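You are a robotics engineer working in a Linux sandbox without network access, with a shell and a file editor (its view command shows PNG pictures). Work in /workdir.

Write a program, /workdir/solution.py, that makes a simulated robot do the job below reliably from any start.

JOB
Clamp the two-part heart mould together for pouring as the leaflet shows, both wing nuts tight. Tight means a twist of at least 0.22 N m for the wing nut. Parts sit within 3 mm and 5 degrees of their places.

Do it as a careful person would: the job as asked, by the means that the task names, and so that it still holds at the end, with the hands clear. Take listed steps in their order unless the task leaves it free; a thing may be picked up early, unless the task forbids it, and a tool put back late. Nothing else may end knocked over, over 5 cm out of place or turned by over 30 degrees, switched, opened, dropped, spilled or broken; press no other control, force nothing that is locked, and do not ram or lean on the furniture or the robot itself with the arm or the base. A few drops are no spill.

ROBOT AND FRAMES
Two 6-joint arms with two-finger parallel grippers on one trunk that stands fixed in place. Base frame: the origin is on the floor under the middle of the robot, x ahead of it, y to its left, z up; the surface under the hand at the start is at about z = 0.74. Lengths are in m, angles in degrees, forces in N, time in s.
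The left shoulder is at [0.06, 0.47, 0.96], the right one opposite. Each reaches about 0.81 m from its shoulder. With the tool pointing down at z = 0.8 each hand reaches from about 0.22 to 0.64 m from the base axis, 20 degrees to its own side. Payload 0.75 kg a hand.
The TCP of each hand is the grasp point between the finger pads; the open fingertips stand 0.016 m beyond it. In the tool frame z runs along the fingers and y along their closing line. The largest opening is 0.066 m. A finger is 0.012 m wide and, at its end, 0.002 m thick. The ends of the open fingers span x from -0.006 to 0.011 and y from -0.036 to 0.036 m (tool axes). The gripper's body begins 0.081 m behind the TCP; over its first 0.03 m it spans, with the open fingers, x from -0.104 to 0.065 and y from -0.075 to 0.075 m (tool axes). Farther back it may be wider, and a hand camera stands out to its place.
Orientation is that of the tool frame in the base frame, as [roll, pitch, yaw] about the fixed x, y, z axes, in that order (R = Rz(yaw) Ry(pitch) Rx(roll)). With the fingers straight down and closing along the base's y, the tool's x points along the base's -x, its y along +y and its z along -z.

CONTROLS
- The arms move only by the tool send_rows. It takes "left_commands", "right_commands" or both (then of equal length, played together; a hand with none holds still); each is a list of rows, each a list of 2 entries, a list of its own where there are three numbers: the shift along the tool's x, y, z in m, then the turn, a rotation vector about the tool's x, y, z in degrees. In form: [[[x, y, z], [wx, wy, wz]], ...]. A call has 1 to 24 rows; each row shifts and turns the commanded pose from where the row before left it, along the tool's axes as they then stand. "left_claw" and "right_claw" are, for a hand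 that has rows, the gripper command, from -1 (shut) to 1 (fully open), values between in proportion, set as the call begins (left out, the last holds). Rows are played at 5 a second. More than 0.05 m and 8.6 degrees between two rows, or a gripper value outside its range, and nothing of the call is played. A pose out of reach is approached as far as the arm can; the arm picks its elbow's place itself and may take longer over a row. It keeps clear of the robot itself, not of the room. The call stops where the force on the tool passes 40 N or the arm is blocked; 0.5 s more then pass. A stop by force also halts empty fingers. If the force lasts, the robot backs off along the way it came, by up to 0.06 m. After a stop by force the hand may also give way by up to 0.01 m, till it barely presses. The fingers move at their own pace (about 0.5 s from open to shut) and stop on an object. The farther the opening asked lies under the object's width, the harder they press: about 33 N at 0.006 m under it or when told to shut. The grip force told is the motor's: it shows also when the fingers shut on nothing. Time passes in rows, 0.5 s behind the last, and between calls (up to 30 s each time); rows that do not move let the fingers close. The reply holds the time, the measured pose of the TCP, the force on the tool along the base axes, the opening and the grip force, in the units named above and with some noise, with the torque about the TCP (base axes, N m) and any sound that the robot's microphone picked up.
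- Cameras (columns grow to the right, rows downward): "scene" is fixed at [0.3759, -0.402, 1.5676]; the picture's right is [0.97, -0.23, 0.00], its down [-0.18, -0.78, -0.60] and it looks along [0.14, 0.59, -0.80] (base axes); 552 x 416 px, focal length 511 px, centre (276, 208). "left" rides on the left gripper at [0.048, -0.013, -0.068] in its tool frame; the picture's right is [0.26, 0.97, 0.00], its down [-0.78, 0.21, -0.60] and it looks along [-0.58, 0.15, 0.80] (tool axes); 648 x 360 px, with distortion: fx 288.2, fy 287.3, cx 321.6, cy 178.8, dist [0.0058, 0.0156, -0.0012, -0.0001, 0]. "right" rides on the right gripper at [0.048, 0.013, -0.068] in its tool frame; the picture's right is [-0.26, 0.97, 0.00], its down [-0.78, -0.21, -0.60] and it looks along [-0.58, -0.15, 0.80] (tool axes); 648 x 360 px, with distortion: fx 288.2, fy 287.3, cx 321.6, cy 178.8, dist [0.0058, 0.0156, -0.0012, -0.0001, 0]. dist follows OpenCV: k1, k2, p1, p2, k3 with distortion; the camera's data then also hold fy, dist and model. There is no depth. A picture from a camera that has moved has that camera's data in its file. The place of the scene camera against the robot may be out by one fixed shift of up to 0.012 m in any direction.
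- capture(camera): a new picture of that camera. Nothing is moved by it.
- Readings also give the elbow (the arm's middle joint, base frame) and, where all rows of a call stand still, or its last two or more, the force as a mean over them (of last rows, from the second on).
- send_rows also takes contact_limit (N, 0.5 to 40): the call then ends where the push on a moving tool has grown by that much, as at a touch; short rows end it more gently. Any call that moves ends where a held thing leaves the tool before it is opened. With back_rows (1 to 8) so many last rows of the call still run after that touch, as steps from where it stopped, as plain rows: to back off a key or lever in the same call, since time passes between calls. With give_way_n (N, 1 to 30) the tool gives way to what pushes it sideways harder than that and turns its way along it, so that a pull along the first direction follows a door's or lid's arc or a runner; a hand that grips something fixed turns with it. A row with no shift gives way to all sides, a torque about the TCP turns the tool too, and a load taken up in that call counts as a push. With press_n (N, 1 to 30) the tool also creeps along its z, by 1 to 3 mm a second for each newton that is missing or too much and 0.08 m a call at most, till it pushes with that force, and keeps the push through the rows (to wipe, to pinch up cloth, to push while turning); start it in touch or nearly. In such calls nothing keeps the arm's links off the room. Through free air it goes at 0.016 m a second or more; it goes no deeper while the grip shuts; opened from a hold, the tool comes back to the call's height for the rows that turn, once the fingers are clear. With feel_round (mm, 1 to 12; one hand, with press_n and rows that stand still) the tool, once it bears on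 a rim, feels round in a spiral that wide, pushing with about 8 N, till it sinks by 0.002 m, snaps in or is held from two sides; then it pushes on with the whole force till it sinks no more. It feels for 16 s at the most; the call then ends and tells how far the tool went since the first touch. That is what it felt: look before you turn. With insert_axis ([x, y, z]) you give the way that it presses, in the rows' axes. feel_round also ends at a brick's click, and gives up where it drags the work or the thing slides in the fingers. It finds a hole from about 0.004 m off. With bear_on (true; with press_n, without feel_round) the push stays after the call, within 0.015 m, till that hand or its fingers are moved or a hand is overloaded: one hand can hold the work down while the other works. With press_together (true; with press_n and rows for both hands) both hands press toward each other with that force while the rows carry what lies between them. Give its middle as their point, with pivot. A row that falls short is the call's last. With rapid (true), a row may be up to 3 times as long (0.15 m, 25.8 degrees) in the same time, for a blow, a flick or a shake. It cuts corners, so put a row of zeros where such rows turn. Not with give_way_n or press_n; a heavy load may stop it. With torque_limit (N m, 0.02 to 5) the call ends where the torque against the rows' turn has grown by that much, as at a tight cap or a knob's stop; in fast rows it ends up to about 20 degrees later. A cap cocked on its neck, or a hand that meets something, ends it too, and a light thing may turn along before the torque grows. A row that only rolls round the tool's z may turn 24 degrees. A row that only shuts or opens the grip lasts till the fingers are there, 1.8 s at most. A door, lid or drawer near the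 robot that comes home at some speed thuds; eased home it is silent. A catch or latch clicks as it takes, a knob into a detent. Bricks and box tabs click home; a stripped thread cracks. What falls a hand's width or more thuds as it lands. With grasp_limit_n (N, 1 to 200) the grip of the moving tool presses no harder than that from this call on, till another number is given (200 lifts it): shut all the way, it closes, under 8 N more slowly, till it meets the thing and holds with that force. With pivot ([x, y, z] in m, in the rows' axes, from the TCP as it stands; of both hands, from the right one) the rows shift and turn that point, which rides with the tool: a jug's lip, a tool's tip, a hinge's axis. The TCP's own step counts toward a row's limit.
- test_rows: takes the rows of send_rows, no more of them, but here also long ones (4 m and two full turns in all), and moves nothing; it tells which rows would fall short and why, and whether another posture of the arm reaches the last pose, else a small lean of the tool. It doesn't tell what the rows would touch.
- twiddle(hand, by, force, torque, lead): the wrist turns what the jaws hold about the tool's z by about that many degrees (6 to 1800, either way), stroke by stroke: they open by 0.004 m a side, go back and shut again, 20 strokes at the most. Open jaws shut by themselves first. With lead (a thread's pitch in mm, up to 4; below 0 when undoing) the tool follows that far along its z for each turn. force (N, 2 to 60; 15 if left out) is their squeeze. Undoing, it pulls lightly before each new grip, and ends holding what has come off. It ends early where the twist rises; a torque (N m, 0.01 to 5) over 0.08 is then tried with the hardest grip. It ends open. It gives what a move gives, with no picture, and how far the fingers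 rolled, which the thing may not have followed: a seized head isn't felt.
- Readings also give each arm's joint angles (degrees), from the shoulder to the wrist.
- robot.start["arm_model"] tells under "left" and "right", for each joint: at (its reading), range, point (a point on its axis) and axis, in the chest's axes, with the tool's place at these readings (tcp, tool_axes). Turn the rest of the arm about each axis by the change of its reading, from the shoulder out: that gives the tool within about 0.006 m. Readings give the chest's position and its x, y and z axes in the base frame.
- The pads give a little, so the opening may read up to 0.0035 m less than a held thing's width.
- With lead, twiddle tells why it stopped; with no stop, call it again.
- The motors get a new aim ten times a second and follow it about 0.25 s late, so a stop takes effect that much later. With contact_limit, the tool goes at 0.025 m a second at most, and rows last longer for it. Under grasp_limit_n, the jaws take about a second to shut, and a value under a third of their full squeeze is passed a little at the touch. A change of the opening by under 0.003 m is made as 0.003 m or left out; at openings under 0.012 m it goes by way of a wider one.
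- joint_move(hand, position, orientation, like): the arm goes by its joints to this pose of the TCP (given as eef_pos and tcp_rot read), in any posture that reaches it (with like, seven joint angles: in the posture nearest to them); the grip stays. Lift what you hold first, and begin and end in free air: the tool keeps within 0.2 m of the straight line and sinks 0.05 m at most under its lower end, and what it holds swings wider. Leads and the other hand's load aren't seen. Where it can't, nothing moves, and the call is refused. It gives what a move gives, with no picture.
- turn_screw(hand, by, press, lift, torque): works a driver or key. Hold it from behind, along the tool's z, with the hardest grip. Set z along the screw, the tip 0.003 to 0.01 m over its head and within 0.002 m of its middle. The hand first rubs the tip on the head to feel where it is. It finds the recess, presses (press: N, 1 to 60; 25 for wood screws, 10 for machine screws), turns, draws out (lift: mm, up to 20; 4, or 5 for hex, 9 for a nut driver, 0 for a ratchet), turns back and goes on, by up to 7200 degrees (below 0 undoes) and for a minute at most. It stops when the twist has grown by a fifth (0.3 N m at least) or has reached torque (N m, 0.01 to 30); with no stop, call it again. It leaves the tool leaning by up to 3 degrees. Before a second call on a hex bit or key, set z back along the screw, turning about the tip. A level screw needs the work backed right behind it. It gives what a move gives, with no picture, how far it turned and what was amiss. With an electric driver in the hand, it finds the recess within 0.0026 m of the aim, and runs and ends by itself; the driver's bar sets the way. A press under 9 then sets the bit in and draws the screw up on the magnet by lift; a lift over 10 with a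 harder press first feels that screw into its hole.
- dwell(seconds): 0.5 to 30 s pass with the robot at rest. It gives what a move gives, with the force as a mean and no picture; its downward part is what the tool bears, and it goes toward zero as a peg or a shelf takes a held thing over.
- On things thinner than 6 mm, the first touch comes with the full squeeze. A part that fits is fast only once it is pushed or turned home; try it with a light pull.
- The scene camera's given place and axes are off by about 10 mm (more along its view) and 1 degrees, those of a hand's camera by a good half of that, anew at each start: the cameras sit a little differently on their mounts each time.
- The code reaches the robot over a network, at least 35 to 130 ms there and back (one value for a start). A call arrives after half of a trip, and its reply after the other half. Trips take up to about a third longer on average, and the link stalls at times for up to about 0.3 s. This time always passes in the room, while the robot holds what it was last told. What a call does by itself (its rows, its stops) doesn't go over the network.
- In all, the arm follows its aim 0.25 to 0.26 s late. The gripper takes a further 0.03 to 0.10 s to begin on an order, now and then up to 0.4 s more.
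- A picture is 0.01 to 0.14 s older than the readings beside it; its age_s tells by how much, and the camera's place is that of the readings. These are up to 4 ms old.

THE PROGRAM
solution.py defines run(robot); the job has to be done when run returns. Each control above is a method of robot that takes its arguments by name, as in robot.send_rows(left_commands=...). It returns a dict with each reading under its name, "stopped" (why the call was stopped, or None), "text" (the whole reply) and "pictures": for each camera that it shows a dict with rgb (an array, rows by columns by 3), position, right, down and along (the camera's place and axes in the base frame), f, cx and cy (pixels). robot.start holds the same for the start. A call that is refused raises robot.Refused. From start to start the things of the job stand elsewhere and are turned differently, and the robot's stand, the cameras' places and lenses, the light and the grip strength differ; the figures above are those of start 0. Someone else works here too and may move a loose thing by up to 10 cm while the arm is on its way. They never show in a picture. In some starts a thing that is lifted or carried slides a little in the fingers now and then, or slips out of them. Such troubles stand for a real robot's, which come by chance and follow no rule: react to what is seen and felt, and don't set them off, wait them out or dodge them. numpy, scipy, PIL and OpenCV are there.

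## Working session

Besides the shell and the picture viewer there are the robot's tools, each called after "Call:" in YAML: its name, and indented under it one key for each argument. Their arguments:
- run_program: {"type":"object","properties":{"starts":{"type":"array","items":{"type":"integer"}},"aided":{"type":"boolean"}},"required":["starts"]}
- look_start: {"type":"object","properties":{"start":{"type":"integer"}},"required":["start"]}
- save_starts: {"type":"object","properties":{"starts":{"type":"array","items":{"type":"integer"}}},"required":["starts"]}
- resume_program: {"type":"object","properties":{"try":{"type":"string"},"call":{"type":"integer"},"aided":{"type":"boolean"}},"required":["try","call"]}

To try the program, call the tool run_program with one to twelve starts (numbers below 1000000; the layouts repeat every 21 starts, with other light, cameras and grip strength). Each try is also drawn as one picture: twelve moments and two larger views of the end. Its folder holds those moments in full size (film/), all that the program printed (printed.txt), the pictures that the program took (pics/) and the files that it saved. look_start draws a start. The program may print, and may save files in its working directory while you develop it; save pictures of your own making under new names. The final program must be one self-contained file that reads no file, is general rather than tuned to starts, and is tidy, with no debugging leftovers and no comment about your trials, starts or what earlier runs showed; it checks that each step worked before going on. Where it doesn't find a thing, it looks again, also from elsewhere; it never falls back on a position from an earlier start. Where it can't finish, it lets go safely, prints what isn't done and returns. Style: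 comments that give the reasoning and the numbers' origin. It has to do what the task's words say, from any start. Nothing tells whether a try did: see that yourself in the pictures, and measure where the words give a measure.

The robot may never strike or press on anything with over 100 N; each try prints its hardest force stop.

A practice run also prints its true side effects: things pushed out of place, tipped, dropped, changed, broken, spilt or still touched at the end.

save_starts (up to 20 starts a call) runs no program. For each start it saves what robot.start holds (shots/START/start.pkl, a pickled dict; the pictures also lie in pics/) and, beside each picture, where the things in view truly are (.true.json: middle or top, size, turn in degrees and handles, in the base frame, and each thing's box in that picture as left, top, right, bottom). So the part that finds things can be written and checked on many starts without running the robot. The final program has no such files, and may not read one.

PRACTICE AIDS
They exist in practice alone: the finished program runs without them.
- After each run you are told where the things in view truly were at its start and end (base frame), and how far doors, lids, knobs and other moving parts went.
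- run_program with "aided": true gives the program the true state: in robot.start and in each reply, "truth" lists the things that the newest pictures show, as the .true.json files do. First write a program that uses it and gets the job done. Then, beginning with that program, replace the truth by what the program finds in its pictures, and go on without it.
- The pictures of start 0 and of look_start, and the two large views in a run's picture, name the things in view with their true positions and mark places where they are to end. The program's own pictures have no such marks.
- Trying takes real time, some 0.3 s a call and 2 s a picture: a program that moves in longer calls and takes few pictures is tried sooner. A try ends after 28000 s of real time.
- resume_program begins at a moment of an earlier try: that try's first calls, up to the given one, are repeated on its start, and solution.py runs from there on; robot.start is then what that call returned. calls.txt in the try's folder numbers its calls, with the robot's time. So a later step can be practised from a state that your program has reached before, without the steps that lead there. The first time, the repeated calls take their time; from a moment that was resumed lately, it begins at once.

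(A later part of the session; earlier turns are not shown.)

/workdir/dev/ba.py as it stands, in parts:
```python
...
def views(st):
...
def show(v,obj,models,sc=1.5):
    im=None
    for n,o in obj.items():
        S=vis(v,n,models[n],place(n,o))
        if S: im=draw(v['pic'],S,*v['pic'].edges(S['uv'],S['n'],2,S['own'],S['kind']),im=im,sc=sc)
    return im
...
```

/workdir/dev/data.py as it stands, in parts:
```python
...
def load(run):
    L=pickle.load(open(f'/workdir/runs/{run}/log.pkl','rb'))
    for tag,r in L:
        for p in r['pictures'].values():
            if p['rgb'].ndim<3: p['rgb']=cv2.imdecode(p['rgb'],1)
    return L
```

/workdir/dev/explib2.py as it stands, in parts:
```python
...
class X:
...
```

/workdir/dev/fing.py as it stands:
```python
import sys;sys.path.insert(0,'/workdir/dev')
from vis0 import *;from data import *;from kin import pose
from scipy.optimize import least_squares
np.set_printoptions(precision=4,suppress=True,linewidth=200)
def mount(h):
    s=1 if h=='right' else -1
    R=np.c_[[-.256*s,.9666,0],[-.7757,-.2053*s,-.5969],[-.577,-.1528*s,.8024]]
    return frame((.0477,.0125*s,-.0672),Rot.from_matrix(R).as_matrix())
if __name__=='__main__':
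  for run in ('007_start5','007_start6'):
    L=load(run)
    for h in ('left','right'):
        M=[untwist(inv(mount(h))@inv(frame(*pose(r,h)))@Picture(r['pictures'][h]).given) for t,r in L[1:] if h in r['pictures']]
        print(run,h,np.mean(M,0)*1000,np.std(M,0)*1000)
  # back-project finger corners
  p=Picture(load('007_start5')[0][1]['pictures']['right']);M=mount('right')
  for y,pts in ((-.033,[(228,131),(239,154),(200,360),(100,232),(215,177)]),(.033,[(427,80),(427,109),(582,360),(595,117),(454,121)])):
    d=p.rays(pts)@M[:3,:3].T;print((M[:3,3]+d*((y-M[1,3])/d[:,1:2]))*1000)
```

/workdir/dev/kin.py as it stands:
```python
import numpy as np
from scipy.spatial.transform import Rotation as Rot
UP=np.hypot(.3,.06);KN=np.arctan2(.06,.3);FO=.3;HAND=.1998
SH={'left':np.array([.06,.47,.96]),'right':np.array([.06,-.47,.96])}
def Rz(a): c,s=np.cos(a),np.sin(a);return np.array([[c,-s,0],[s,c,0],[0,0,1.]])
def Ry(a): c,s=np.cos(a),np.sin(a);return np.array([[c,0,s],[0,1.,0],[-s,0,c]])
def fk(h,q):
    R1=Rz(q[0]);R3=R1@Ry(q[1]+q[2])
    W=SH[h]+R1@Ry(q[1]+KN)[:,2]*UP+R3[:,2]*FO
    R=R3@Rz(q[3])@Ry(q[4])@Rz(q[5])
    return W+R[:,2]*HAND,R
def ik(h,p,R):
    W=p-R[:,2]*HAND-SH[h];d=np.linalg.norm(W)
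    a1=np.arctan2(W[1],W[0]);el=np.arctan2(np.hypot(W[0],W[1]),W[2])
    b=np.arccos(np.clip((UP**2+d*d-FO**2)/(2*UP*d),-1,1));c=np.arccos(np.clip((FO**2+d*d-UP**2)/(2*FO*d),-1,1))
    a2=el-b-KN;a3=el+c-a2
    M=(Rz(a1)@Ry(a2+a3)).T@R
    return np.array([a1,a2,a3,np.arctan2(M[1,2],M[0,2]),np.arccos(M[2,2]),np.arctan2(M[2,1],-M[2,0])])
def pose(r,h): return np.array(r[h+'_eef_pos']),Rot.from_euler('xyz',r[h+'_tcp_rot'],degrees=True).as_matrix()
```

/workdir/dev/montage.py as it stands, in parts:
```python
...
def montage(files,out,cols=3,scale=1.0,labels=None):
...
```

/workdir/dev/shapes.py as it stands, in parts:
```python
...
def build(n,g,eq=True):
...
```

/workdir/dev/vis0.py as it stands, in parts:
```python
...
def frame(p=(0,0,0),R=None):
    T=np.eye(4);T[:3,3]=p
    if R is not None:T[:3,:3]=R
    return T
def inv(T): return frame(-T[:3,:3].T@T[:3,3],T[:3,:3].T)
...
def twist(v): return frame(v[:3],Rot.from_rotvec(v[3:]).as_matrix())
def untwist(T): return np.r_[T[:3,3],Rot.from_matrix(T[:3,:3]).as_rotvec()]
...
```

```bash
cd /workdir/dev; cat ba.py; cat ba2.py; cat montage.py; cat plot.py; sed -n '55,200p' ../solution.py; cat ../shots/0/pics/000_scene.true.json | head -60; ls ../shots/0/pics; ls ../runs/007_start0 ../runs/007_start0/pics | head -30
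```

```text
from fing import *
from shapes import *
from montage import *
gf,EM=pickle.load(open('/workdir/dev/fing.pkl','rb'))
NAME={'clamp base':'base','pink mould half':'pink','blue mould half':'blue','clamp bar':'bar','parts block':'block','pouring funnel':'funnel'}
def views(st):
    L=load(f'007_start{st}');obj={}
    for t,r in L:
        for th in r['truth']:
            if th['name'] in NAME: obj[NAME[th['name']]]=np.array([*th['centre'][:2],np.radians(th['yaw'])])
    V=[]
    for t,r in L[1:]:
        for h in ('left','right'):
            if h in r['pictures'] and t!='claw':
                pic=Picture(r['pictures'][h]);M=mount(h)@twist(EM[st,h])
                V.append(dict(st=st,h=h,tag=t,pic=pic,M=M,T=pic.given@inv(mount(h))@M,read=frame(*pose(r,h)),q=r[h+'_joint angles'],given=pic.given))
    return obj,V
def place(n,o): return flat(*o,z=.752 if n=='bar' else .74)
FS=finger_solids(.066)
def vis(v,n,m,To,step=4.):
    Tco=inv(v['T'])@To
    if Tco[2,3]<.03 or not v['pic'].inside(v['pic'].project(Tco[:3,3]),-150): return None
    S=m.samples(v['pic'],Tco,step);Pt=apply(v['M']@Tco,S['P']);keep=np.ones(len(Pt),bool)
    for eq in FS: keep&=~blocked(eq,Pt,v['M'][:3,3])
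    return {k:x[keep] for k,x in S.items()} if keep.sum()>10 else None
def jac(pic,C,n):
    z=C[:,2:];a=n*pic.f/z;g=np.c_[a,-(a*C[:,:2]).sum(1,keepdims=True)/z]
    return np.c_[g,np.cross(C,g)]
def fit(v,obj,models,reaches):
    pic=v['pic'];T0=v['T']
    for reach in reaches:
        D=[]
        for n,o in obj.items():
            To=place(n,o);S=vis(v,n,models[n],To)
            if S is None: continue
            d,q=pic.edges(S['uv'],S['n'],reach,S['own'],S['kind']);ok=q>12
            D.append((apply(To,S['P'][ok]),(S['uv']+d[:,None]*S['n'])[ok],S['n'][ok]))
        if not D: return
        P,m,n=[np.vstack(x) for x in zip(*D)]
        for it in range(4):
            C=apply(inv(v['T']),P);r=((pic.project(C)-m)*n).sum(1);J=-jac(pic,C,n);s=max(reach*.2,.4);w=1/(1+(r/s)**2)/s**2/4
            e=untwist(inv(T0)@v['T']);W=1/np.r_[[.01]*3,[.05]*3]**2
            v['T']=v['T']@twist(-np.linalg.solve(J.T@(J*w[:,None])+np.diag(W),J.T@(w*r)+W*e))
    v['inl']=(np.abs(r)<.8).mean();v['N']=len(r)
def coarse(v,obj,models):
    pic=v['pic'];SS=[S for S in (vis(v,n,models[n],place(n,o),10) for n,o in obj.items()) if S]
    if not SS: return
    uv,n,own=[np.concatenate([S[k][S['kind']==SIL] for S in SS]) for k in ('uv','n','own')]
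    sh=np.array(np.meshgrid(*[np.arange(-39,40,3)]*2)).reshape(2,-1).T;best=(-9,)
    for a in np.radians([-6,-3,0,3,6]):
        R=np.array([[np.cos(a),-np.sin(a)],[np.sin(a),np.cos(a)]]);U=((uv-pic.c)@R.T+pic.c)[None]+sh[:,None]
        sc=sum(((pic.sample(pic.label,U-k*n,0)==own)&(pic.sample(pic.label,U+k*n,0)==TEAL)&pic.inside(U)).sum(1) for k in (3,6))
        if sc.max()>best[0]: best=(sc.max(),a,sh[sc.argmax()])
    _,a,s=best;v['T']=v['T']@twist(-np.array([0,0,0,-s[1]/288*.9,s[0]/288*.8,a]))
def show(v,obj,models,sc=1.5):
    im=None
    for n,o in obj.items():
        S=vis(v,n,models[n],place(n,o))
        if S: im=draw(v['pic'],S,*v['pic'].edges(S['uv'],S['n'],2,S['own'],S['kind']),im=im,sc=sc)
    return im
if __name__=='__main__':
    models={n:build(n,g) for n,g in G0.items()}
    obj,V=views(5)
    for v in V: coarse(v,obj,models);fit(v,obj,models,(12,8,5,3,2))
    print([(v['tag'][:7],round(v.get('inl',0),2)) for v in V])
    pick=[[v for v in V if v['tag']==t][k] for t,k in (('clamp base',0),('clamp base',13),('pink mould half',0),('blue mould half',1),('parts block',0),('clamp bar',0))]
    montage([show(v,obj,models) for v in pick],'/workdir/view/a.png',2)
from ba import *
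import copy
G=copy.deepcopy(G0)
import os
if os.path.exists('G.pkl'):
    for n,g in pickle.load(open('G.pkl','rb')).items(): G[n].update({k:x for k,x in g.items() if k in G[n]})
FIX={'base':['l','w','h'],'pink':['l','w','h'],'blue':['l','w','h'],'bar':['l','w','h'],'block':['l','w','h'],'funnel':['h']}
models={n:build(n,g) for n,g in G.items()}
OBJ={};V=[]
for st in (0,1,5,6,9,10):
    OBJ[st],W=views(st)
    for v in W: coarse(v,OBJ[st],models);fit(v,OBJ[st],models,(12,8,5,3,2))
    V+=[v for v in W if v.get('inl',0)>.45 and v['N']>80]
OBJ0=copy.deepcopy(OBJ)
gk=[(n,k) for n in G for k in G[n]];ok_=[(st,n) for st in OBJ for n in OBJ[st]]
ng=len(gk);no=3*len(ok_);N=ng+no+6*len(V)
for reach in (6,5,4,3,3,2,2,1.5,1.5):
    models={n:build(n,g) for n,g in G.items()}
    dV={(n,k):(build(n,{**G[n],k:G[n][k]+.01},False).V-models[n].V)/.01 for n,k in gk}
    H=np.zeros((N,N));b=np.zeros(N);allr=[]
    for iv,v in enumerate(V):
        pic=v['pic'];c0=ng+no+6*iv;rr=[]
        for n,o in OBJ[v['st']].items():
            To=place(n,o);S=vis(v,n,models[n],To)
            if S is None: continue
            d,q=pic.edges(S['uv'],S['n'],reach,S['own'],S['kind']);ok=q>12;S={k:x[ok] for k,x in S.items()};r=-d[ok]
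            Tco=inv(v['T'])@To;J=jac(pic,apply(Tco,S['P']),S['n']);go=J[:,:3]@Tco[:3,:3]
            Jo=np.c_[go@To[:2,:3].T,np.cross(S['P'],go)[:,2]]
            ig=[i for i,(m,k) in enumerate(gk) if m==n];t=S['t'][:,None]
            Jg=np.array([(go*(dV[gk[i]][S['a']]*(1-t)+dV[gk[i]][S['b']]*t)).sum(1) for i in ig]).T
            io=ng+3*ok_.index((v['st'],n));ix=np.r_[ig,io:io+3,c0:c0+6];A=np.c_[Jg,Jo,-J]
            s=max(.25*reach,.35);w=1/(1+(r/s)**2)/s**2/4
            H[np.ix_(ix,ix)]+=A.T@(A*w[:,None]);b[ix]+=A.T@(w*r);rr+=list(r)
        H[c0:c0+6,c0:c0+6]+=np.diag(1/np.r_[[.01]*3,[.05]*3]**2);v['inl']=(np.abs(rr)<.6).mean();v['N']=len(rr);allr+=rr;v['H']=H[c0:c0+6,c0:c0+6].copy()
    for i,(n,k) in enumerate(gk):
        if k in FIX[n]: H[i,i]+=1e2;b[i]+=1e2*(G[n][k]-G0[n][k])
        else: H[i,i]+=.5
    for i,(st,n) in enumerate(ok_):
        W=1/np.array([.0004,.0004,.006])**2;ix=ng+3*i+np.arange(3);H[ix,ix]+=W;b[ix]+=W*(OBJ[st][n]-OBJ0[st][n])
    d=-np.linalg.solve(H,b)
    for i,(n,k) in enumerate(gk): G[n][k]+=d[i]
    for i,(st,n) in enumerate(ok_): OBJ[st][n]=OBJ[st][n]+d[ng+3*i:ng+3*i+3]
    for iv,v in enumerate(V): v['T']=v['T']@twist(d[ng+no+6*iv:][:6])
    print(reach,np.median(np.abs(allr)),len(V))
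for n in G: print(n,{k:round(float(x),2) for k,x in G[n].items()})
print(np.round([v['inl'] for v in V],2))
pickle.dump(G,open('G.pkl','wb'))
pickle.dump((OBJ,V and [{k:x for k,x in v.items() if k!='pic'} for v in V]),open('ba.pkl','wb'))
pick=[[v for v in V if v['tag']==t][k] for t,k in (('clamp base',0),('clamp base',33),('pink mould half',0),('blue mould half',1),('parts block',0),('clamp bar',0))]
montage([show(v,OBJ[v['st']],models) for v in pick],'/workdir/view/a.png',2)
import sys,cv2,numpy as np
def montage(files,out,cols=3,scale=1.0,labels=None):
    ims=[cv2.imread(f) if isinstance(f,str) else f for f in files]
    ims=[cv2.resize(i,None,fx=scale,fy=scale,interpolation=cv2.INTER_CUBIC if scale>1 else cv2.INTER_AREA) for i in ims]
    h=max(i.shape[0] for i in ims);w=max(i.shape[1] for i in ims)
    rows=(len(ims)+cols-1)//cols
    M=np.zeros((rows*h,cols*w,3),np.uint8)
    for k,i in enumerate(ims):
        y,x=k//cols*h,k%cols*w
        M[y:y+i.shape[0],x:x+i.shape[1]]=i
        if labels: cv2.putText(M,str(labels[k]),(x+4,y+16),0,0.55,(0,255,255),2)
    cv2.imwrite(out,M)
import numpy as np,cv2
def plot(series,w=600,h=260,title=''):
    im=np.full((h,w,3),255,np.uint8)
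    X=np.concatenate([np.asarray(s[0],float) for s in series]);Y=np.concatenate([np.asarray(s[1],float) for s in series])
    x0,x1,y0,y1=X.min(),X.max()+1e-9,Y.min(),Y.max()+1e-9
    f=lambda x,y:(int(40+(x-x0)/(x1-x0)*(w-50)),int(h-20-(y-y0)/(y1-y0)*(h-40)))
    cols=[(200,0,0),(0,0,220),(0,150,0),(0,150,200),(150,0,150),(0,0,0)]
    for t in np.linspace(y0,y1,5): cv2.line(im,f(x0,t),f(x1,t),(225,225,225));cv2.putText(im,f'{t:.2f}',(0,f(x0,t)[1]),0,.35,(0,0,0))
    for t in np.linspace(x0,x1,5): cv2.putText(im,f'{t:.1f}',(f(t,y0)[0]-15,h-5),0,.35,(0,0,0))
    for k,s in enumerate(series):
        P=[f(a,b) for a,b in zip(s[0],s[1])]
        for i,p in enumerate(P):
            cv2.circle(im,p,2,cols[k%6],-1)
            if i and len(s)<3: cv2.line(im,P[i-1],p,cols[k%6],1,cv2.LINE_AA)
    cv2.putText(im,title,(50,12),0,.45,(0,0,0))
    return im
    def mv(s,h,way,tag='',hold=0,**k):
        rows=[];c=s.cmd[h]
        for p,R in way:
            r,c=s.path(h,*c,np.array(p,float),R);rows+=r
        rows+=[Z]*hold;s.cmd[h]=c
        for i in range(0,len(rows),24): rep=s.call('send_rows',tag,**{h+'_commands':rows[i:i+24]},**k)
        return rep
    def cap(s,c,tag=''): return s.call('capture',tag,camera=c)
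    def save(s): pickle.dump(LOG,open('log.pkl','wb'))
def run(robot):
    x=X(robot)
    rng=np.random.default_rng(int(robot.start['left_eef_pos'][0]*1e4))
    try:
        home={'left':[0.25,0.42,1.02],'right':[0.25,-0.42,1.02]}
        for h in home: x.jm(h,home[h],down(0))
        x.cap('scene')
        T={(t['name'],tuple(t['centre'])):t for r in (robot.start,x.last) for t in r['truth']}
        for h in home:
            for c in (0.5,0,-0.5,-0.8,-1):
                x.call('send_rows','claw',**{h+'_commands':[Z]*3,h+'_claw':c}); x.cap(h,'claw')
            x.call('send_rows','claw',**{h+'_commands':[Z]*3,h+'_claw':1})
            for (n,c),t in T.items():
                if any(k in n for k in ('cottage','rest','leaflet','pin')): continue
                c=np.array(c);top=t['foot_top_z'][1];got=0;want=10 if 'base' in n else 3
                if np.linalg.norm((c-SH[h])[:2])>.74: continue
                az=np.degrees(np.arctan2(*(c-SH[h])[1::-1]))
                views=[]
                for k in range(600):
                    lean=Rot.from_rotvec(np.r_[rng.normal(size=2)*.3,0]).as_matrix()
                    R=lean@down(az+rng.uniform(-150,150))
                    if R[2,2]>-.75: continue
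                    look=R@np.array([-.42,0,.9])
                    if look[2]>-.7: continue
                    cam=np.r_[c[:2],.755]+np.r_[rng.normal(size=2)*.01,0]-look*rng.uniform(.16,.26)*(1.2 if 'base' in n else 1)
                    p=cam-R@np.array([.048,0,-.068]);q=np.degrees(ik(h,p,R))
                    if reach(h,p,R)>.595 or p[2]<max(.855,top+.06) or abs(q[5])>165 or q[4]>120 or q[4]<20 or abs(q[3])>70 or p[0]>.66: continue
                    views.append((q[5],p,R))
                    if len(views)==want: break
                for _,p,R in sorted(views,key=lambda v:v[0]):
                    p0,R0=x.cmd[h]
                    x.mv(h,[(np.r_[p0[:2],max(p0[2],.9)],R0),(np.r_[p[:2],max(p[2],.9)],R),(p,R)],n,hold=1); x.cap(h,n)
            x.mv(h,[(home[h],down(0))])
    finally:
        x.save()
{"time_s": 0.0, "things": [{"name": "clamp base", "centre": [0.487, 0.135, 0.774], "size": [0.194, 0.09, 0.069], "yaw": -87.0, "tilt": 0, "foot_top_z": [0.74, 0.809], "box": [231, 173, 305, 275]}, {"name": "pink mould half", "centre": [0.378, 0.087, 0.75], "size": [0.118, 0.056, 0.02], "yaw": 82.0, "tilt": 0, "foot_top_z": [0.74, 0.76], "box": [203, 247, 231, 290]}, {"name": "core pin", "centre": [0.553, -0.101, 0.765], "size": [0.006, 0.006, 0.034], "yaw": -107.0, "tilt": 0, "foot_top_z": [0.748, 0.782], "box": [336, 321, 341, 330]}, {"name": "core pin", "centre": [0.541, -0.139, 0.765], "size": [0.006, 0.006, 0.034], "yaw": -107.0, "tilt": 0, "foot_top_z": [0.748, 0.782], "box": [337, 345, 342, 354]}, {"name": "blue mould half", "centre": [0.559, 0.323, 0.749], "size": [0.118, 0.056, 0.018], "yaw": 8.0, "tilt": 0, "foot_top_z": [0.74, 0.758], "box": [249, 129, 310, 167]}, {"name": "clamp bar", "centre": [0.589, 0.068, 0.756], "size": [0.188, 0.044, 0.008], "yaw":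 -93.0, "tilt": 0, "foot_top_z": [0.752, 0.76], "box": [306, 198, 354, 288]}, {"name": "pouring funnel", "centre": [0.425, -0.075, 0.765], "size": [0.048, 0.048, 0.05], "yaw": 125.0, "tilt": 0, "foot_top_z": [0.74, 0.79], "box": [243, 310, 273, 341]}, {"name": "wing nut", "centre": [0.352, -0.028, 0.748], "size": [0.039, 0.017, 0.021], "yaw": -154.0, "tilt": 90, "foot_top_z": [0.74, 0.757], "box": [206, 308, 219, 326]}, {"name": "wing nut", "centre": [0.645, -0.176, 0.748], "size": [0.039, 0.017, 0.021], "yaw": 172.0, "tilt": 90, "foot_top_z": [0.74, 0.757], "box": [395, 353, 419, 369]}, {"name": "parts block", "centre": [0.54, -0.144, 0.75], "size": [0.15, 0.05, 0.02], "yaw": -107.0, "tilt": 0, "foot_top_z": [0.74, 0.76], "box": [322, 311, 357, 408]}, {"name": "clamp bar rest", "centre": [0.589, 0.068, 0.746], "size": [0.13, 0.06, 0.012], "yaw": -93.0, "tilt": 0, "foot_top_z": [0.74, 0.752], "box": [305, 214, 353, 278]}]}000_left.json
000_left.png
000_left.true.json
000_right.json
000_right.png
000_right.true.json
000_scene.json
000_scene.png
000_scene.true.json
../runs/007_start0:
calls.txt
film
film.png
log.pkl
out.txt
pics
printed.txt
solution.py

../runs/007_start0/pics:
000_left.json
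000_left.png
000_right.json
000_right.png
000_scene.json
000_scene.png
003_scene.json
003_scene.png
005_left.json
005_left.png
007_left.json
007_left.png
009_left.json
009_left.png
012_left.json
012_left.png
014_left.json
014_left.png
018_left.json
```

View /workdir/start0/pics/000_scene.png

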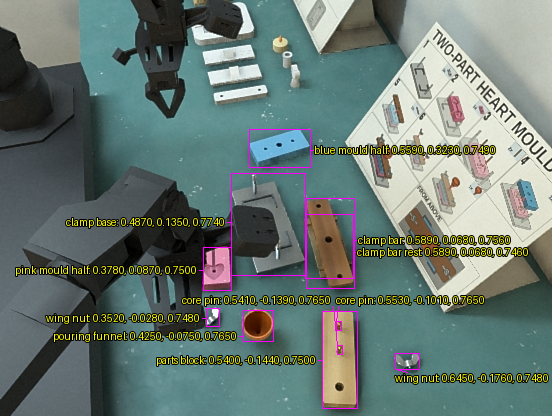

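```bash
cd /workdir/dev; cat > ba_show.py <<'EOF'
from ba import *
G=pickle.load(open('G.pkl','rb'));OBJ,VV=pickle.load(open('ba.pkl','rb'))
models={n:build(n,g) for n,g in G.items()}
print({n:{k:round(float(x),2) for k,x in g.items()} for n,g in G.items()})
ims=[]
for st,tags in ((5,(('clamp base',0),('clamp base',7),('pink mould half',0),('parts block',0))),(6,(('clamp base',2),('clamp base',5)))):
    obj,V=views(st)
    for t,k in tags:
        W=[v for v in VV if v['st']==st and v['tag']==t];v=W[min(k,len(W)-1)]
        v['pic']=[u for u in V if np.allclose(u['given'],v['given'])][0]['pic']
        ims.append(show(v,OBJ[st],models))
montage(ims,'/workdir/view/a.png',2)
EOF
python3 ba_show.py
```

```text
{'base': {'l': 193.58, 'w': 89.62, 't': 11.26, 's': 78.13, 'r': 3.65, 'h': 68.99, 'ch': 0.92, 'fx': 60.23, 'fy': 29.16, 'fw': 2.31, 'fh': 3.22, 'ft': 1.57, 'fe': 30.25}, 'pink': {'l': 118.15, 'w': 56.2, 'h': 20.0, 'r': 3.49, 's': 30.98, 'hr': 3.14, 'hz': 14.02}, 'blue': {'l': 118.07, 'w': 56.1, 'h': 17.89, 'r': 3.36, 's': 30.97, 'hr': 3.64, 'cr': 6.27}, 'bar': {'l': 188.03, 'w': 44.21, 'h': 7.54, 'r': 6.52, 's': 78.03, 'hr': 4.63, 'cr': 7.08}, 'block': {'l': 150.16, 'w': 50.25, 'h': 19.58, 'r': 4.4, 'p1': -45.09, 'p2': -5.08, 'cx': 50.02, 'cr': 6.63, 'pr': 2.87, 'pt': 40.79, 'ch': 0.18}, 'funnel': {'r': 24.06, 'h': 50.1, 'ri': 21.78, 'z1': 40.0}}Traceback (most recent call last):
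  File "/workdir/dev/ba_show.py", line 9, in <module>
    W=[v for v in VV if v['st']==st and v['tag']==t];v=W[min(k,len(W)-1)]
                                                       ~^^^^^^^^^^^^^^^^^
IndexError: list index out of range
```

```bash
cd /workdir/dev; cat > err1.py <<'EOF'
from fing import *
from kin import fk,ik
OBJ,V=pickle.load(open('ba.pkl','rb'))
for st in (0,1,5,6,9,10):
  for h in ('left','right'):
    W=[v for v in V if v['st']==st and v['h']==h and v['inl']>.7 and v['N']>200]
    if len(W)<5: continue
    D=[];E=[];Q=[]
    for v in W:
        Tt=v['T']@inv(v['M']);Tr=v['given']@inv(mount(h))
        qt=ik(h,Tt[:3,3],Tt[:3,:3]);qr=ik(h,Tr[:3,3],Tr[:3,:3])
        D.append((np.degrees(qt-qr)+180)%360-180);Q.append(np.degrees(qr))
        E.append(np.r_[(Tt[:3,3]-Tr[:3,3])*1000,np.degrees(Rot.from_matrix(Tt[:3,:3]@Tr[:3,:3].T).as_rotvec())])
    D=np.array(D);E=np.array(E)
    print(st,h,len(W),'dq',D.mean(0).round(2),D.std(0).round(2),' cart',E.mean(0).round(1),E.std(0).round(1))
    if st==5 and h=='left':
        for q,d in zip(Q,D): print('   ',q.round(0),d.round(2))
EOF
python3 err1.py
```

```text
0 left 21 dq [ 0.14 -0.81  1.41 -1.05 -1.58  4.38] [0.26 0.43 0.82 0.28 0.53 0.44]  cart [-1.4 -1.   0.7 -1.  -0.9 -3.5] [1.8 1.4 1.1 0.9 1.1 0.5]
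0 right 9 dq [ 0.45 -0.15 -0.08  0.02 -0.39  1.8 ] [0.28 0.32 0.63 0.24 0.39 0.32]  cart [-1.7  4.1  1.9  0.5 -0.1 -1.3] [1.7 2.  1.1 0.3 0.2 0.1]
1 left 13 dq [-0.43 -0.53  0.98  0.12 -1.64  0.16] [0.27 0.45 0.84 0.15 0.54 0.36]  cart [-1.4 -3.2  0.1 -0.7 -0.9 -0.5] [2.2 1.2 0.9 0.3 0.4 0.4]
1 right 15 dq [ 0.55  0.56 -0.64 -2.06  1.   -1.16] [0.29 0.53 0.98 0.31 0.59 0.42]  cart [ 0.2 -1.6 -2.  -2.  -1.   2.1] [1.8 2.3 1.4 0.3 0.7 0.3]
5 left 13 dq [ 0.72 -1.69  2.41 -3.07 -2.57  4.19] [0.27 0.43 0.84 0.22 0.55 0.53]  cart [-3.5 -0.4  2.4 -2.8  0.8 -2.4] [2.8 1.2 2.4 1.  1.3 0.3]
    [-47.  35.  58. -14.  90. -42.] [ 0.57 -2.38  3.63 -2.95 -3.23  4.29]
    [-60.  22.  85.   2.  65. -38.] [ 0.4  -1.68  2.28 -2.91 -2.7   3.78]
    [-55.  22.  86.  -3.  64. -32.] [ 0.51 -1.7   2.27 -3.03 -2.6   4.01]
    [-69.  39.  70.  26.  75. -23.] [ 0.45 -2.02  2.91 -2.9  -2.92  3.37]
    [-77.  35.  78.  34.  78. -22.] [ 0.37 -1.77  2.25 -2.96 -2.48  3.3 ]
    [-50.  35.  61.  -7.  87. -23.] [ 0.6  -2.29  3.5  -2.98 -3.21  4.17]
    [-53.  23.  84.  -4.  67.  -1.] [ 0.56 -1.74  2.47 -2.96 -2.77  4.02]
    [-43.  23.  87.  -9.  62.  42.] [ 0.99 -1.4   2.05 -3.31 -2.31  4.69]
    [-49.  38.  56.   4.  85.  65.] [ 0.98 -1.89  2.87 -3.09 -2.69  4.19]
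    [-40.  39.  66. -18.  65. 130.] [ 0.87 -0.97  1.33 -2.91 -1.75  4.5 ]
    [-38.  16. 106.  22.  64.   2.] [ 0.91 -1.59  2.13 -2.86 -2.5   4.08]
    [-32.   3. 119.  23.  42. 105.] [ 1.32 -0.79  0.41 -3.62 -1.23  5.37]
    [-36.  44.  63.  -9.  53.  -9.] [ 0.79 -1.77  3.23 -3.42 -3.09  4.71]
5 right 16 dq [ 0.62  0.28 -0.64 -1.92  0.37  1.29] [0.13 0.45 0.92 0.26 0.54 0.25]  cart [ 0.4  0.8  0.7 -1.1 -1.1 -0.1] [1.  1.3 1.4 0.5 0.4 0.4]
6 left 15 dq [ 1.8   0.26 -0.85 -3.26  2.67  4.27] [0.3  0.56 0.93 0.44 0.7  0.59]  cart [ 1.   8.8  1.3 -0.3  3.4 -1.6] [1.8 3.1 2.3 0.9 0.7 0.8]
6 right 21 dq [-0.97  0.22 -0.43  1.68  1.17 -1.08] [0.27 0.5  1.02 0.26 0.7  0.5 ]  cart [ 0.9 -5.1 -0.7  0.3  1.6 -0.4] [2.1 1.9 1.4 0.5 0.3 0.3]
9 left 19 dq [-0.77  0.47 -0.62  2.21  0.32 -1.9 ] [0.32 0.43 0.84 0.52 0.54 0.67]  cart [-0.  -1.8 -1.1  1.1 -1.1  0.4] [2.5 2.2 1.8 0.6 0.5 0.4]
9 right 21 dq [-0.34  0.67 -0.99 -0.28  1.62 -2.31] [0.33 0.53 1.03 0.25 0.63 0.43]  cart [ 1.1 -4.1 -1.4 -1.   0.5  2.1] [1.8 2.3 1.4 0.6 0.5 0.2]
10 left 17 dq [ 0.33  0.22 -0.36 -0.08  1.25 -2.2 ] [0.28 0.58 1.18 0.21 0.61 0.42]  cart [-0.3  4.1 -0.3  0.9  1.1  2.2] [1.5 2.4 1.2 0.4 0.5 0.3]
10 right 20 dq [-0.05  0.28 -0.5  -0.3   0.86  0.  ] [0.27 0.35 0.63 0.23 0.45 0.37]  cart [ 0.2 -1.6 -0.1 -0.6  0.2  0.1] [1.7 1.6 0.8 0.2 0.3 0.2]
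```

```bash
cd /workdir/dev; cat > err2.py <<'EOF'
from fing import *
import kin
from kin import fk,ik,Rz,Ry,SH,UP,KN,FO,HAND
OBJ,V=pickle.load(open('ba.pkl','rb'))
def grav(q):
    R1=Rz(q[0]);R3=R1@Ry(q[1]+q[2]);E=R1@Ry(q[1]+KN)[:,2]*UP;W=E+R3[:,2]*FO
    R4=R3@Rz(q[3]);R=R4@Ry(q[4])@Rz(q[5])
    P=[np.zeros(3),np.zeros(3),E,W,W,W];A=[np.array([0,0,1.]),R1[:,1],R1[:,1],R3[:,2],R4[:,1],R[:,2]]
    ms=[(.8,E*.65,1),(.32,E+(W-E)*.35,2),(.41,E+(W-E)*.8,3),(.11,W+R[:,2]*.04,4),(.6,W+R[:,2]*.11+R[:,0]*.005,5)]
    return np.array([sum(np.cross(c-P[j],[0,0,-9.81*m])@A[j] for m,c,k in ms if k>=j) for j in range(6)])
groups={}
for st in (0,1,5,6,9,10):
  L=load(f'007_start{st}')
  for h in ('left','right'):
    W=[v for v in V if v['st']==st and v['h']==h and v['inl']>.7 and v['N']>200]
    # direction of the last joint motion
    seq=[r for t,r in L if h in r['pictures']]
    for v in W:
        Tr=v['given']@inv(mount(h));v['qr']=ik(h,Tr[:3,3],Tr[:3,:3]);v['g']=grav(v['qr'])
        r=[r for r in seq if np.allclose(r['pictures'][h]['position'],v['given'][:3,3])][0]
        v['qc']=ik(h,*r['cmd'][h]) if h in r['cmd'] else v['qr']
    groups[st,h]=W
def model(v,h,x,use):
    q=v['qr']+x[:6]
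    if 'flex' in use: q=q+x[12:18]*v['g']
    if 'play' in use: q=q+x[18:24]*np.tanh(v['g']/.05)
    if 'gain' in use: q=q+x[27:33]*(v['qr']-[0,.4,1.4,0,1.2,0])
    if 'dir' in use: q=q+x[33:39]*np.tanh((v['qc']-v['qr']+v['g']*[0,.0045,.006,.02,.02,0])/.001)
    p,R=fk(h,q)
    if 'base' in use: p=p+x[24:27]
    return frame(p,R)@v['M']@twist(x[6:12])
sig=np.r_[[.05]*6,[.001]*3,[.003]*3,[.001,.005,.01,.03,.03,.01],[.01]*6,[.005]*3,[.02]*6,[.005]*6]
for use in ((),('flex',),('base',),('flex','base'),('flex','base','play'),('flex','base','gain'),('flex','base','dir'),('flex','base','dir','gain','play')):
    R=[];X=[]
    for (st,h),W in groups.items():
        def res(x,raw=False):
            r=[]
            for v in W:
                e=untwist(inv(v['T'])@model(v,h,x,use));C=np.linalg.inv(v['H'])+np.diag(np.r_[[.0003]*3,[.001]*3]**2)
                r.append(untwist(v['M']@twist(e)@inv(v['M'])) if raw else np.linalg.cholesky(np.linalg.inv(C)).T@e)
            return np.array(r) if raw else np.r_[np.concatenate(r),x/sig]
        s=least_squares(res,np.zeros(39),x_scale=sig,loss='soft_l1');R.append(res(s.x,True));X.append(s.x)
    R=np.vstack(R)*np.r_[[1000]*3,[57.3]*3];X=np.array(X)
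    print(use,'rms',np.sqrt((R**2).mean(0)).round(2),'med',np.median(np.abs(R),0).round(2))
    if use in (('flex','base'),('flex','base','dir','gain','play')):
        for n,a,b,k in (('off',0,6,57.3),('mount',6,9,1000),('mrot',9,12,57.3),('flex',12,18,57.3),('play',18,24,57.3),('base',24,27,1000),('gain',27,33,100),('dir',33,39,57.3)):
            print('   ',n,(X[:,a:b].mean(0)*k).round(2),(X[:,a:b].std(0)*k).round(2))
EOF
python3 err2.py; sed -i "s/('pink mould half',0),('parts block',0)/('pink mould half',0),('clamp base',11)/" ba_show.py; python3 - <<'EOF'
import pickle,collections
O,V=pickle.load(open('/workdir/dev/ba.pkl','rb'))
print(collections.Counter((v['st'],v['tag']) for v in V))
EOF
```

```text
() rms [0.83 0.93 0.67 0.16 0.15 0.1 ] med [0.47 0.57 0.4  0.1  0.08 0.06]
('flex',) rms [0.77 0.82 0.64 0.16 0.15 0.09] med [0.43 0.51 0.4  0.1  0.08 0.05]
('base',) rms [0.43 0.41 0.52 0.13 0.12 0.07] med [0.21 0.22 0.3  0.07 0.06 0.04]
('flex', 'base') rms [0.42 0.4  0.52 0.13 0.12 0.07] med [0.22 0.21 0.31 0.07 0.06 0.04]
    off [ 0.19  0.05 -0.15 -0.63  0.34  0.62] [0.44 0.21 0.43 1.52 1.17 2.23]
    mount [ 0.12 -2.26 -0.95] [0.9  0.66 0.44]
    mrot [-0.12 -0.03 -0.02] [0.1  0.1  0.09]
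    flex [ 0.   -0.    0.02  0.07  0.08 -0.04] [0.   0.02 0.1  0.35 0.34 0.04]
    play [ 0.  0.  0. -0. -0.  0.] [0. 0. 0. 0. 0. 0.]
    base [0.56 0.41 0.25] [3.66 1.86 1.07]
    gain [0. 0. 0. 0. 0. 0.] [0. 0. 0. 0. 0. 0.]
    dir [0. 0. 0. 0. 0. 0.] [0. 0. 0. 0. 0. 0.]
('flex', 'base', 'play') rms [0.43 0.41 0.51 0.13 0.11 0.07] med [0.2  0.22 0.31 0.07 0.06 0.04]
('flex', 'base', 'gain') rms [0.42 0.39 0.5  0.13 0.12 0.06] med [0.21 0.2  0.27 0.06 0.05 0.03]
('flex', 'base', 'dir') rms [0.42 0.38 0.49 0.13 0.11 0.07] med [0.19 0.2  0.26 0.06 0.06 0.04]
('flex', 'base', 'dir', 'gain', 'play') rms [0.41 0.38 0.46 0.12 0.11 0.06] med [0.19 0.22 0.25 0.06 0.05 0.03]
    off [ 0.18 -0.   -0.27 -0.63  0.36  0.63] [0.42 0.4  0.62 1.53 1.17 2.24]
    mount [ 0.12 -2.32 -0.91] [0.88 0.59 0.4 ]
    mrot [-0.12 -0.04 -0.02] [0.12 0.1  0.08]
    flex [ 0.    0.    0.05 -0.15  0.17 -0.  ] [0.   0.05 0.16 0.62 0.57 0.01]
    play [ 0.    0.   -0.01  0.    0.   -0.08] [0.   0.02 0.02 0.05 0.05 0.16]
    base [0.46 0.52 0.37] [3.55 2.05 0.99]
    gain [ 0.01  0.03  0.12 -0.26  0.18  0.  ] [0.13 0.55 0.3  0.69 0.41 0.04]
    dir [-0.    0.03  0.02  0.01  0.01 -0.  ] [0.01 0.1  0.05 0.03 0.03 0.01]
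Counter({(1, 'clamp base'): 20, (5, 'clamp base'): 20, (6, 'clamp base'): 20, (9, 'clamp base'): 20, (10, 'clamp base'): 20, (9, 'wing nut'): 12, (0, 'clamp base'): 10, (10, 'wing nut'): 9, (0, 'wing nut'): 7, (0, 'pouring funnel'): 6, (6, 'clamp bar'): 6, (10, 'clamp bar'): 6, (6, 'wing nut'): 5, (1, 'wing nut'): 4, (5, 'wing nut'): 4, (0, 'blue mould half'): 3, (0, 'clamp bar'): 3, (0, 'parts block'): 3, (1, 'blue mould half'): 3, (1, 'clamp bar'): 3, (1, 'pouring funnel'): 3, (1, 'parts block'): 3, (5, 'clamp bar'): 3, (5, 'pouring funnel'): 3, (5, 'parts block'): 3, (6, 'blue mould half'): 3, (6, 'pouring funnel'): 3, (6, 'parts block'): 3, (9, 'blue mould half'): 3, (9, 'clamp bar'): 3, (9, 'pouring funnel'): 3, (9, 'parts block'): 3, (10, 'blue mould half'): 3, (10, 'pouring funnel'): 3, (10, 'parts block'): 3, (5, 'blue mould half'): 2})
```

```bash
cd /workdir/dev; cat > err3.py <<'EOF'
exec(open('err2.py').read().split('def model')[0])
def fk2(h,q,dl):
    R1=Rz(q[0]);R3=R1@Ry(q[1]+q[2])
    W=SH[h]+R1@Ry(q[1]+KN)[:,2]*(UP+dl[0])+R3[:,2]*(FO+dl[1])
    R=R3@Rz(q[3])@Ry(q[4])@Rz(q[5])
    return W+R[:,2]*(HAND+dl[2]),R
M0={h:mount(h) for h in ('left','right')}
def model(v,h,x,use):
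    q=v['qr']+x[:6]
    if 'flex' in use: q=q+x[12:18]*v['g']
    if 'gain' in use: q=q+x[27:33]*(v['qr']-[0,.4,1.4,0,1.2,0])
    p,R=fk2(h,q,x[18:21]*('len' in use))
    T=frame(p-SH[h],R)
    T=twist(np.r_[x[24:27]*('base' in use),x[21:24]*('tilt' in use)])@T;T[:3,3]+=SH[h]
    return T@frame((.0023,0,.0005))@v['M']@twist(x[6:12])
sig=np.r_[[.05]*6,[.001]*3,[.003]*3,[.001,.005,.01,.03,.03,.01],[.003]*3,[.01]*3,[.005]*3,[.02]*6]
for use in (('base',),('len',),('tilt',),('base','len'),('base','tilt'),('base','len','tilt'),('base','len','tilt','gain','flex')):
    R=[];X=[];cost=0
    for (st,h),W in groups.items():
        for v in W: v['Lc']=np.linalg.cholesky(np.linalg.inv(np.linalg.inv(v['H'])+np.diag(np.r_[[.0002]*3,[.0007]*3]**2))).T
        def res(x,raw=False):
            r=[]
            for v in W:
                e=untwist(inv(v['T'])@model(v,h,x,use))
                r.append(untwist(v['M']@twist(e)@inv(v['M'])) if raw else v['Lc']@e)
            return np.array(r) if raw else np.r_[np.concatenate(r),x/sig]
        s=least_squares(res,np.zeros(33),x_scale=sig,loss='soft_l1');R.append(res(s.x,True));X.append(s.x);cost+=s.cost
    R=np.vstack(R)*np.r_[[1000]*3,[57.3]*3];X=np.array(X)
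    print(use,round(cost),'rms',np.sqrt((R**2).mean(0)).round(2),'med',np.median(np.abs(R),0).round(2))
    if len(use)>=3 or use==('base',):
        for n,a,b,k in (('off',0,6,57.3),('mount',6,9,1000),('mrot',9,12,57.3),('flex',12,18,57.3),('len',18,21,1000),('tilt',21,24,57.3),('base',24,27,1000),('gain',27,33,100)):
            print('   ',n,(X[:,a:b].mean(0)*k).round(2),(X[:,a:b].std(0)*k).round(2))
    if use==('base',): print((X[:,24:27]*1000).round(1).T)
EOF
python3 err3.py;  sed -i "s/('pink mould half',0)/('pouring funnel',0)/" ba_show.py; python3 ba_show.py >/dev/null
```

```text
('base',) 642 rms [0.43 0.41 0.53 0.13 0.13 0.07] med [0.21 0.22 0.31 0.07 0.07 0.04]
    off [ 0.18  0.02 -0.08 -0.63  0.34  0.62] [0.43 0.18 0.28 1.5  1.18 2.21]
    mount [ 0.14 -0.14 -0.16] [0.38 0.65 0.34]
    mrot [-0.13 -0.04 -0.03] [0.09 0.12 0.08]
    flex [-0.  0. -0.  0.  0.  0.] [0. 0. 0. 0. 0. 0.]
    len [-0. -0.  0.] [0. 0. 0.]
    tilt [-0. -0.  0.] [0. 0. 0.]
    base [0.63 0.46 0.14] [3.78 1.83 1.5 ]
    gain [0. 0. 0. 0. 0. 0.] [0. 0. 0. 0. 0. 0.]
[[-4.8 -3.1 -3.9  2.9 -4.2 -0.2  7.6  3.4  0.8  4.7  2.5  1.9]
 [-0.4  2.6 -1.1  0.6  3.4  1.7  3.1 -1.6 -2.8  0.1  0.2 -0.2]
 [ 0.5 -3.5  1.6  2.6 -0.2  1.2 -1.6  0.7 -0.2 -0.1  0.9 -0.3]]
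('len',) 1066 rms [0.7  0.72 0.59 0.14 0.16 0.08] med [0.38 0.42 0.32 0.08 0.08 0.05]
('tilt',) 1187 rms [0.8  0.9  0.58 0.15 0.14 0.09] med [0.46 0.53 0.36 0.11 0.08 0.05]
('base', 'len') 609 rms [0.43 0.4  0.52 0.13 0.13 0.07] med [0.2  0.2  0.27 0.07 0.07 0.04]
('base', 'tilt') 428 rms [0.39 0.39 0.4  0.11 0.11 0.06] med [0.17 0.2  0.24 0.05 0.05 0.04]
('base', 'len', 'tilt') 409 rms [0.39 0.37 0.39 0.11 0.11 0.06] med [0.18 0.18 0.21 0.06 0.05 0.04]
    off [ 0.2  -0.09 -0.09 -0.62  0.35  0.64] [0.42 0.28 0.29 1.4  1.16 2.23]
    mount [ 0.13 -0.16 -0.11] [0.31 0.41 0.21]
    mrot [-0.14 -0.02 -0.02] [0.07 0.1  0.07]
    flex [ 0. -0. -0. -0.  0.  0.] [0. 0. 0. 0. 0. 0.]
    len [0.02 0.05 0.17] [0.37 0.49 0.43]
    tilt [-0.07  0.13  0.01] [0.14 0.3  0.02]
    base [0.52 0.23 0.32] [3.91 1.82 0.96]
    gain [0. 0. 0. 0. 0. 0.] [0. 0. 0. 0. 0. 0.]
('base', 'len', 'tilt', 'gain', 'flex') 362 rms [0.38 0.36 0.36 0.11 0.11 0.05] med [0.15 0.18 0.19 0.05 0.05 0.03]
    off [ 0.19 -0.33  0.07 -0.63  0.38  0.65] [0.41 0.33 0.28 1.41 1.15 2.23]
    mount [ 0.13 -0.16 -0.14] [0.3  0.42 0.22]
    mrot [-0.15 -0.02 -0.02] [0.07 0.09 0.07]
    flex [ 0.    0.03 -0.06 -0.1   0.05 -0.01] [0.   0.05 0.1  0.35 0.22 0.03]
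    len [-0.19 -0.1  -0.06] [0.84 1.03 0.47]
    tilt [-0.07  0.17  0.01] [0.16 0.29 0.02]
    base [0.66 0.37 0.12] [3.8  2.05 1.18]
    gain [ 0.03 -0.13  0.1  -0.03  0.13  0.01] [0.13 0.49 0.35 0.38 0.31 0.02]
```

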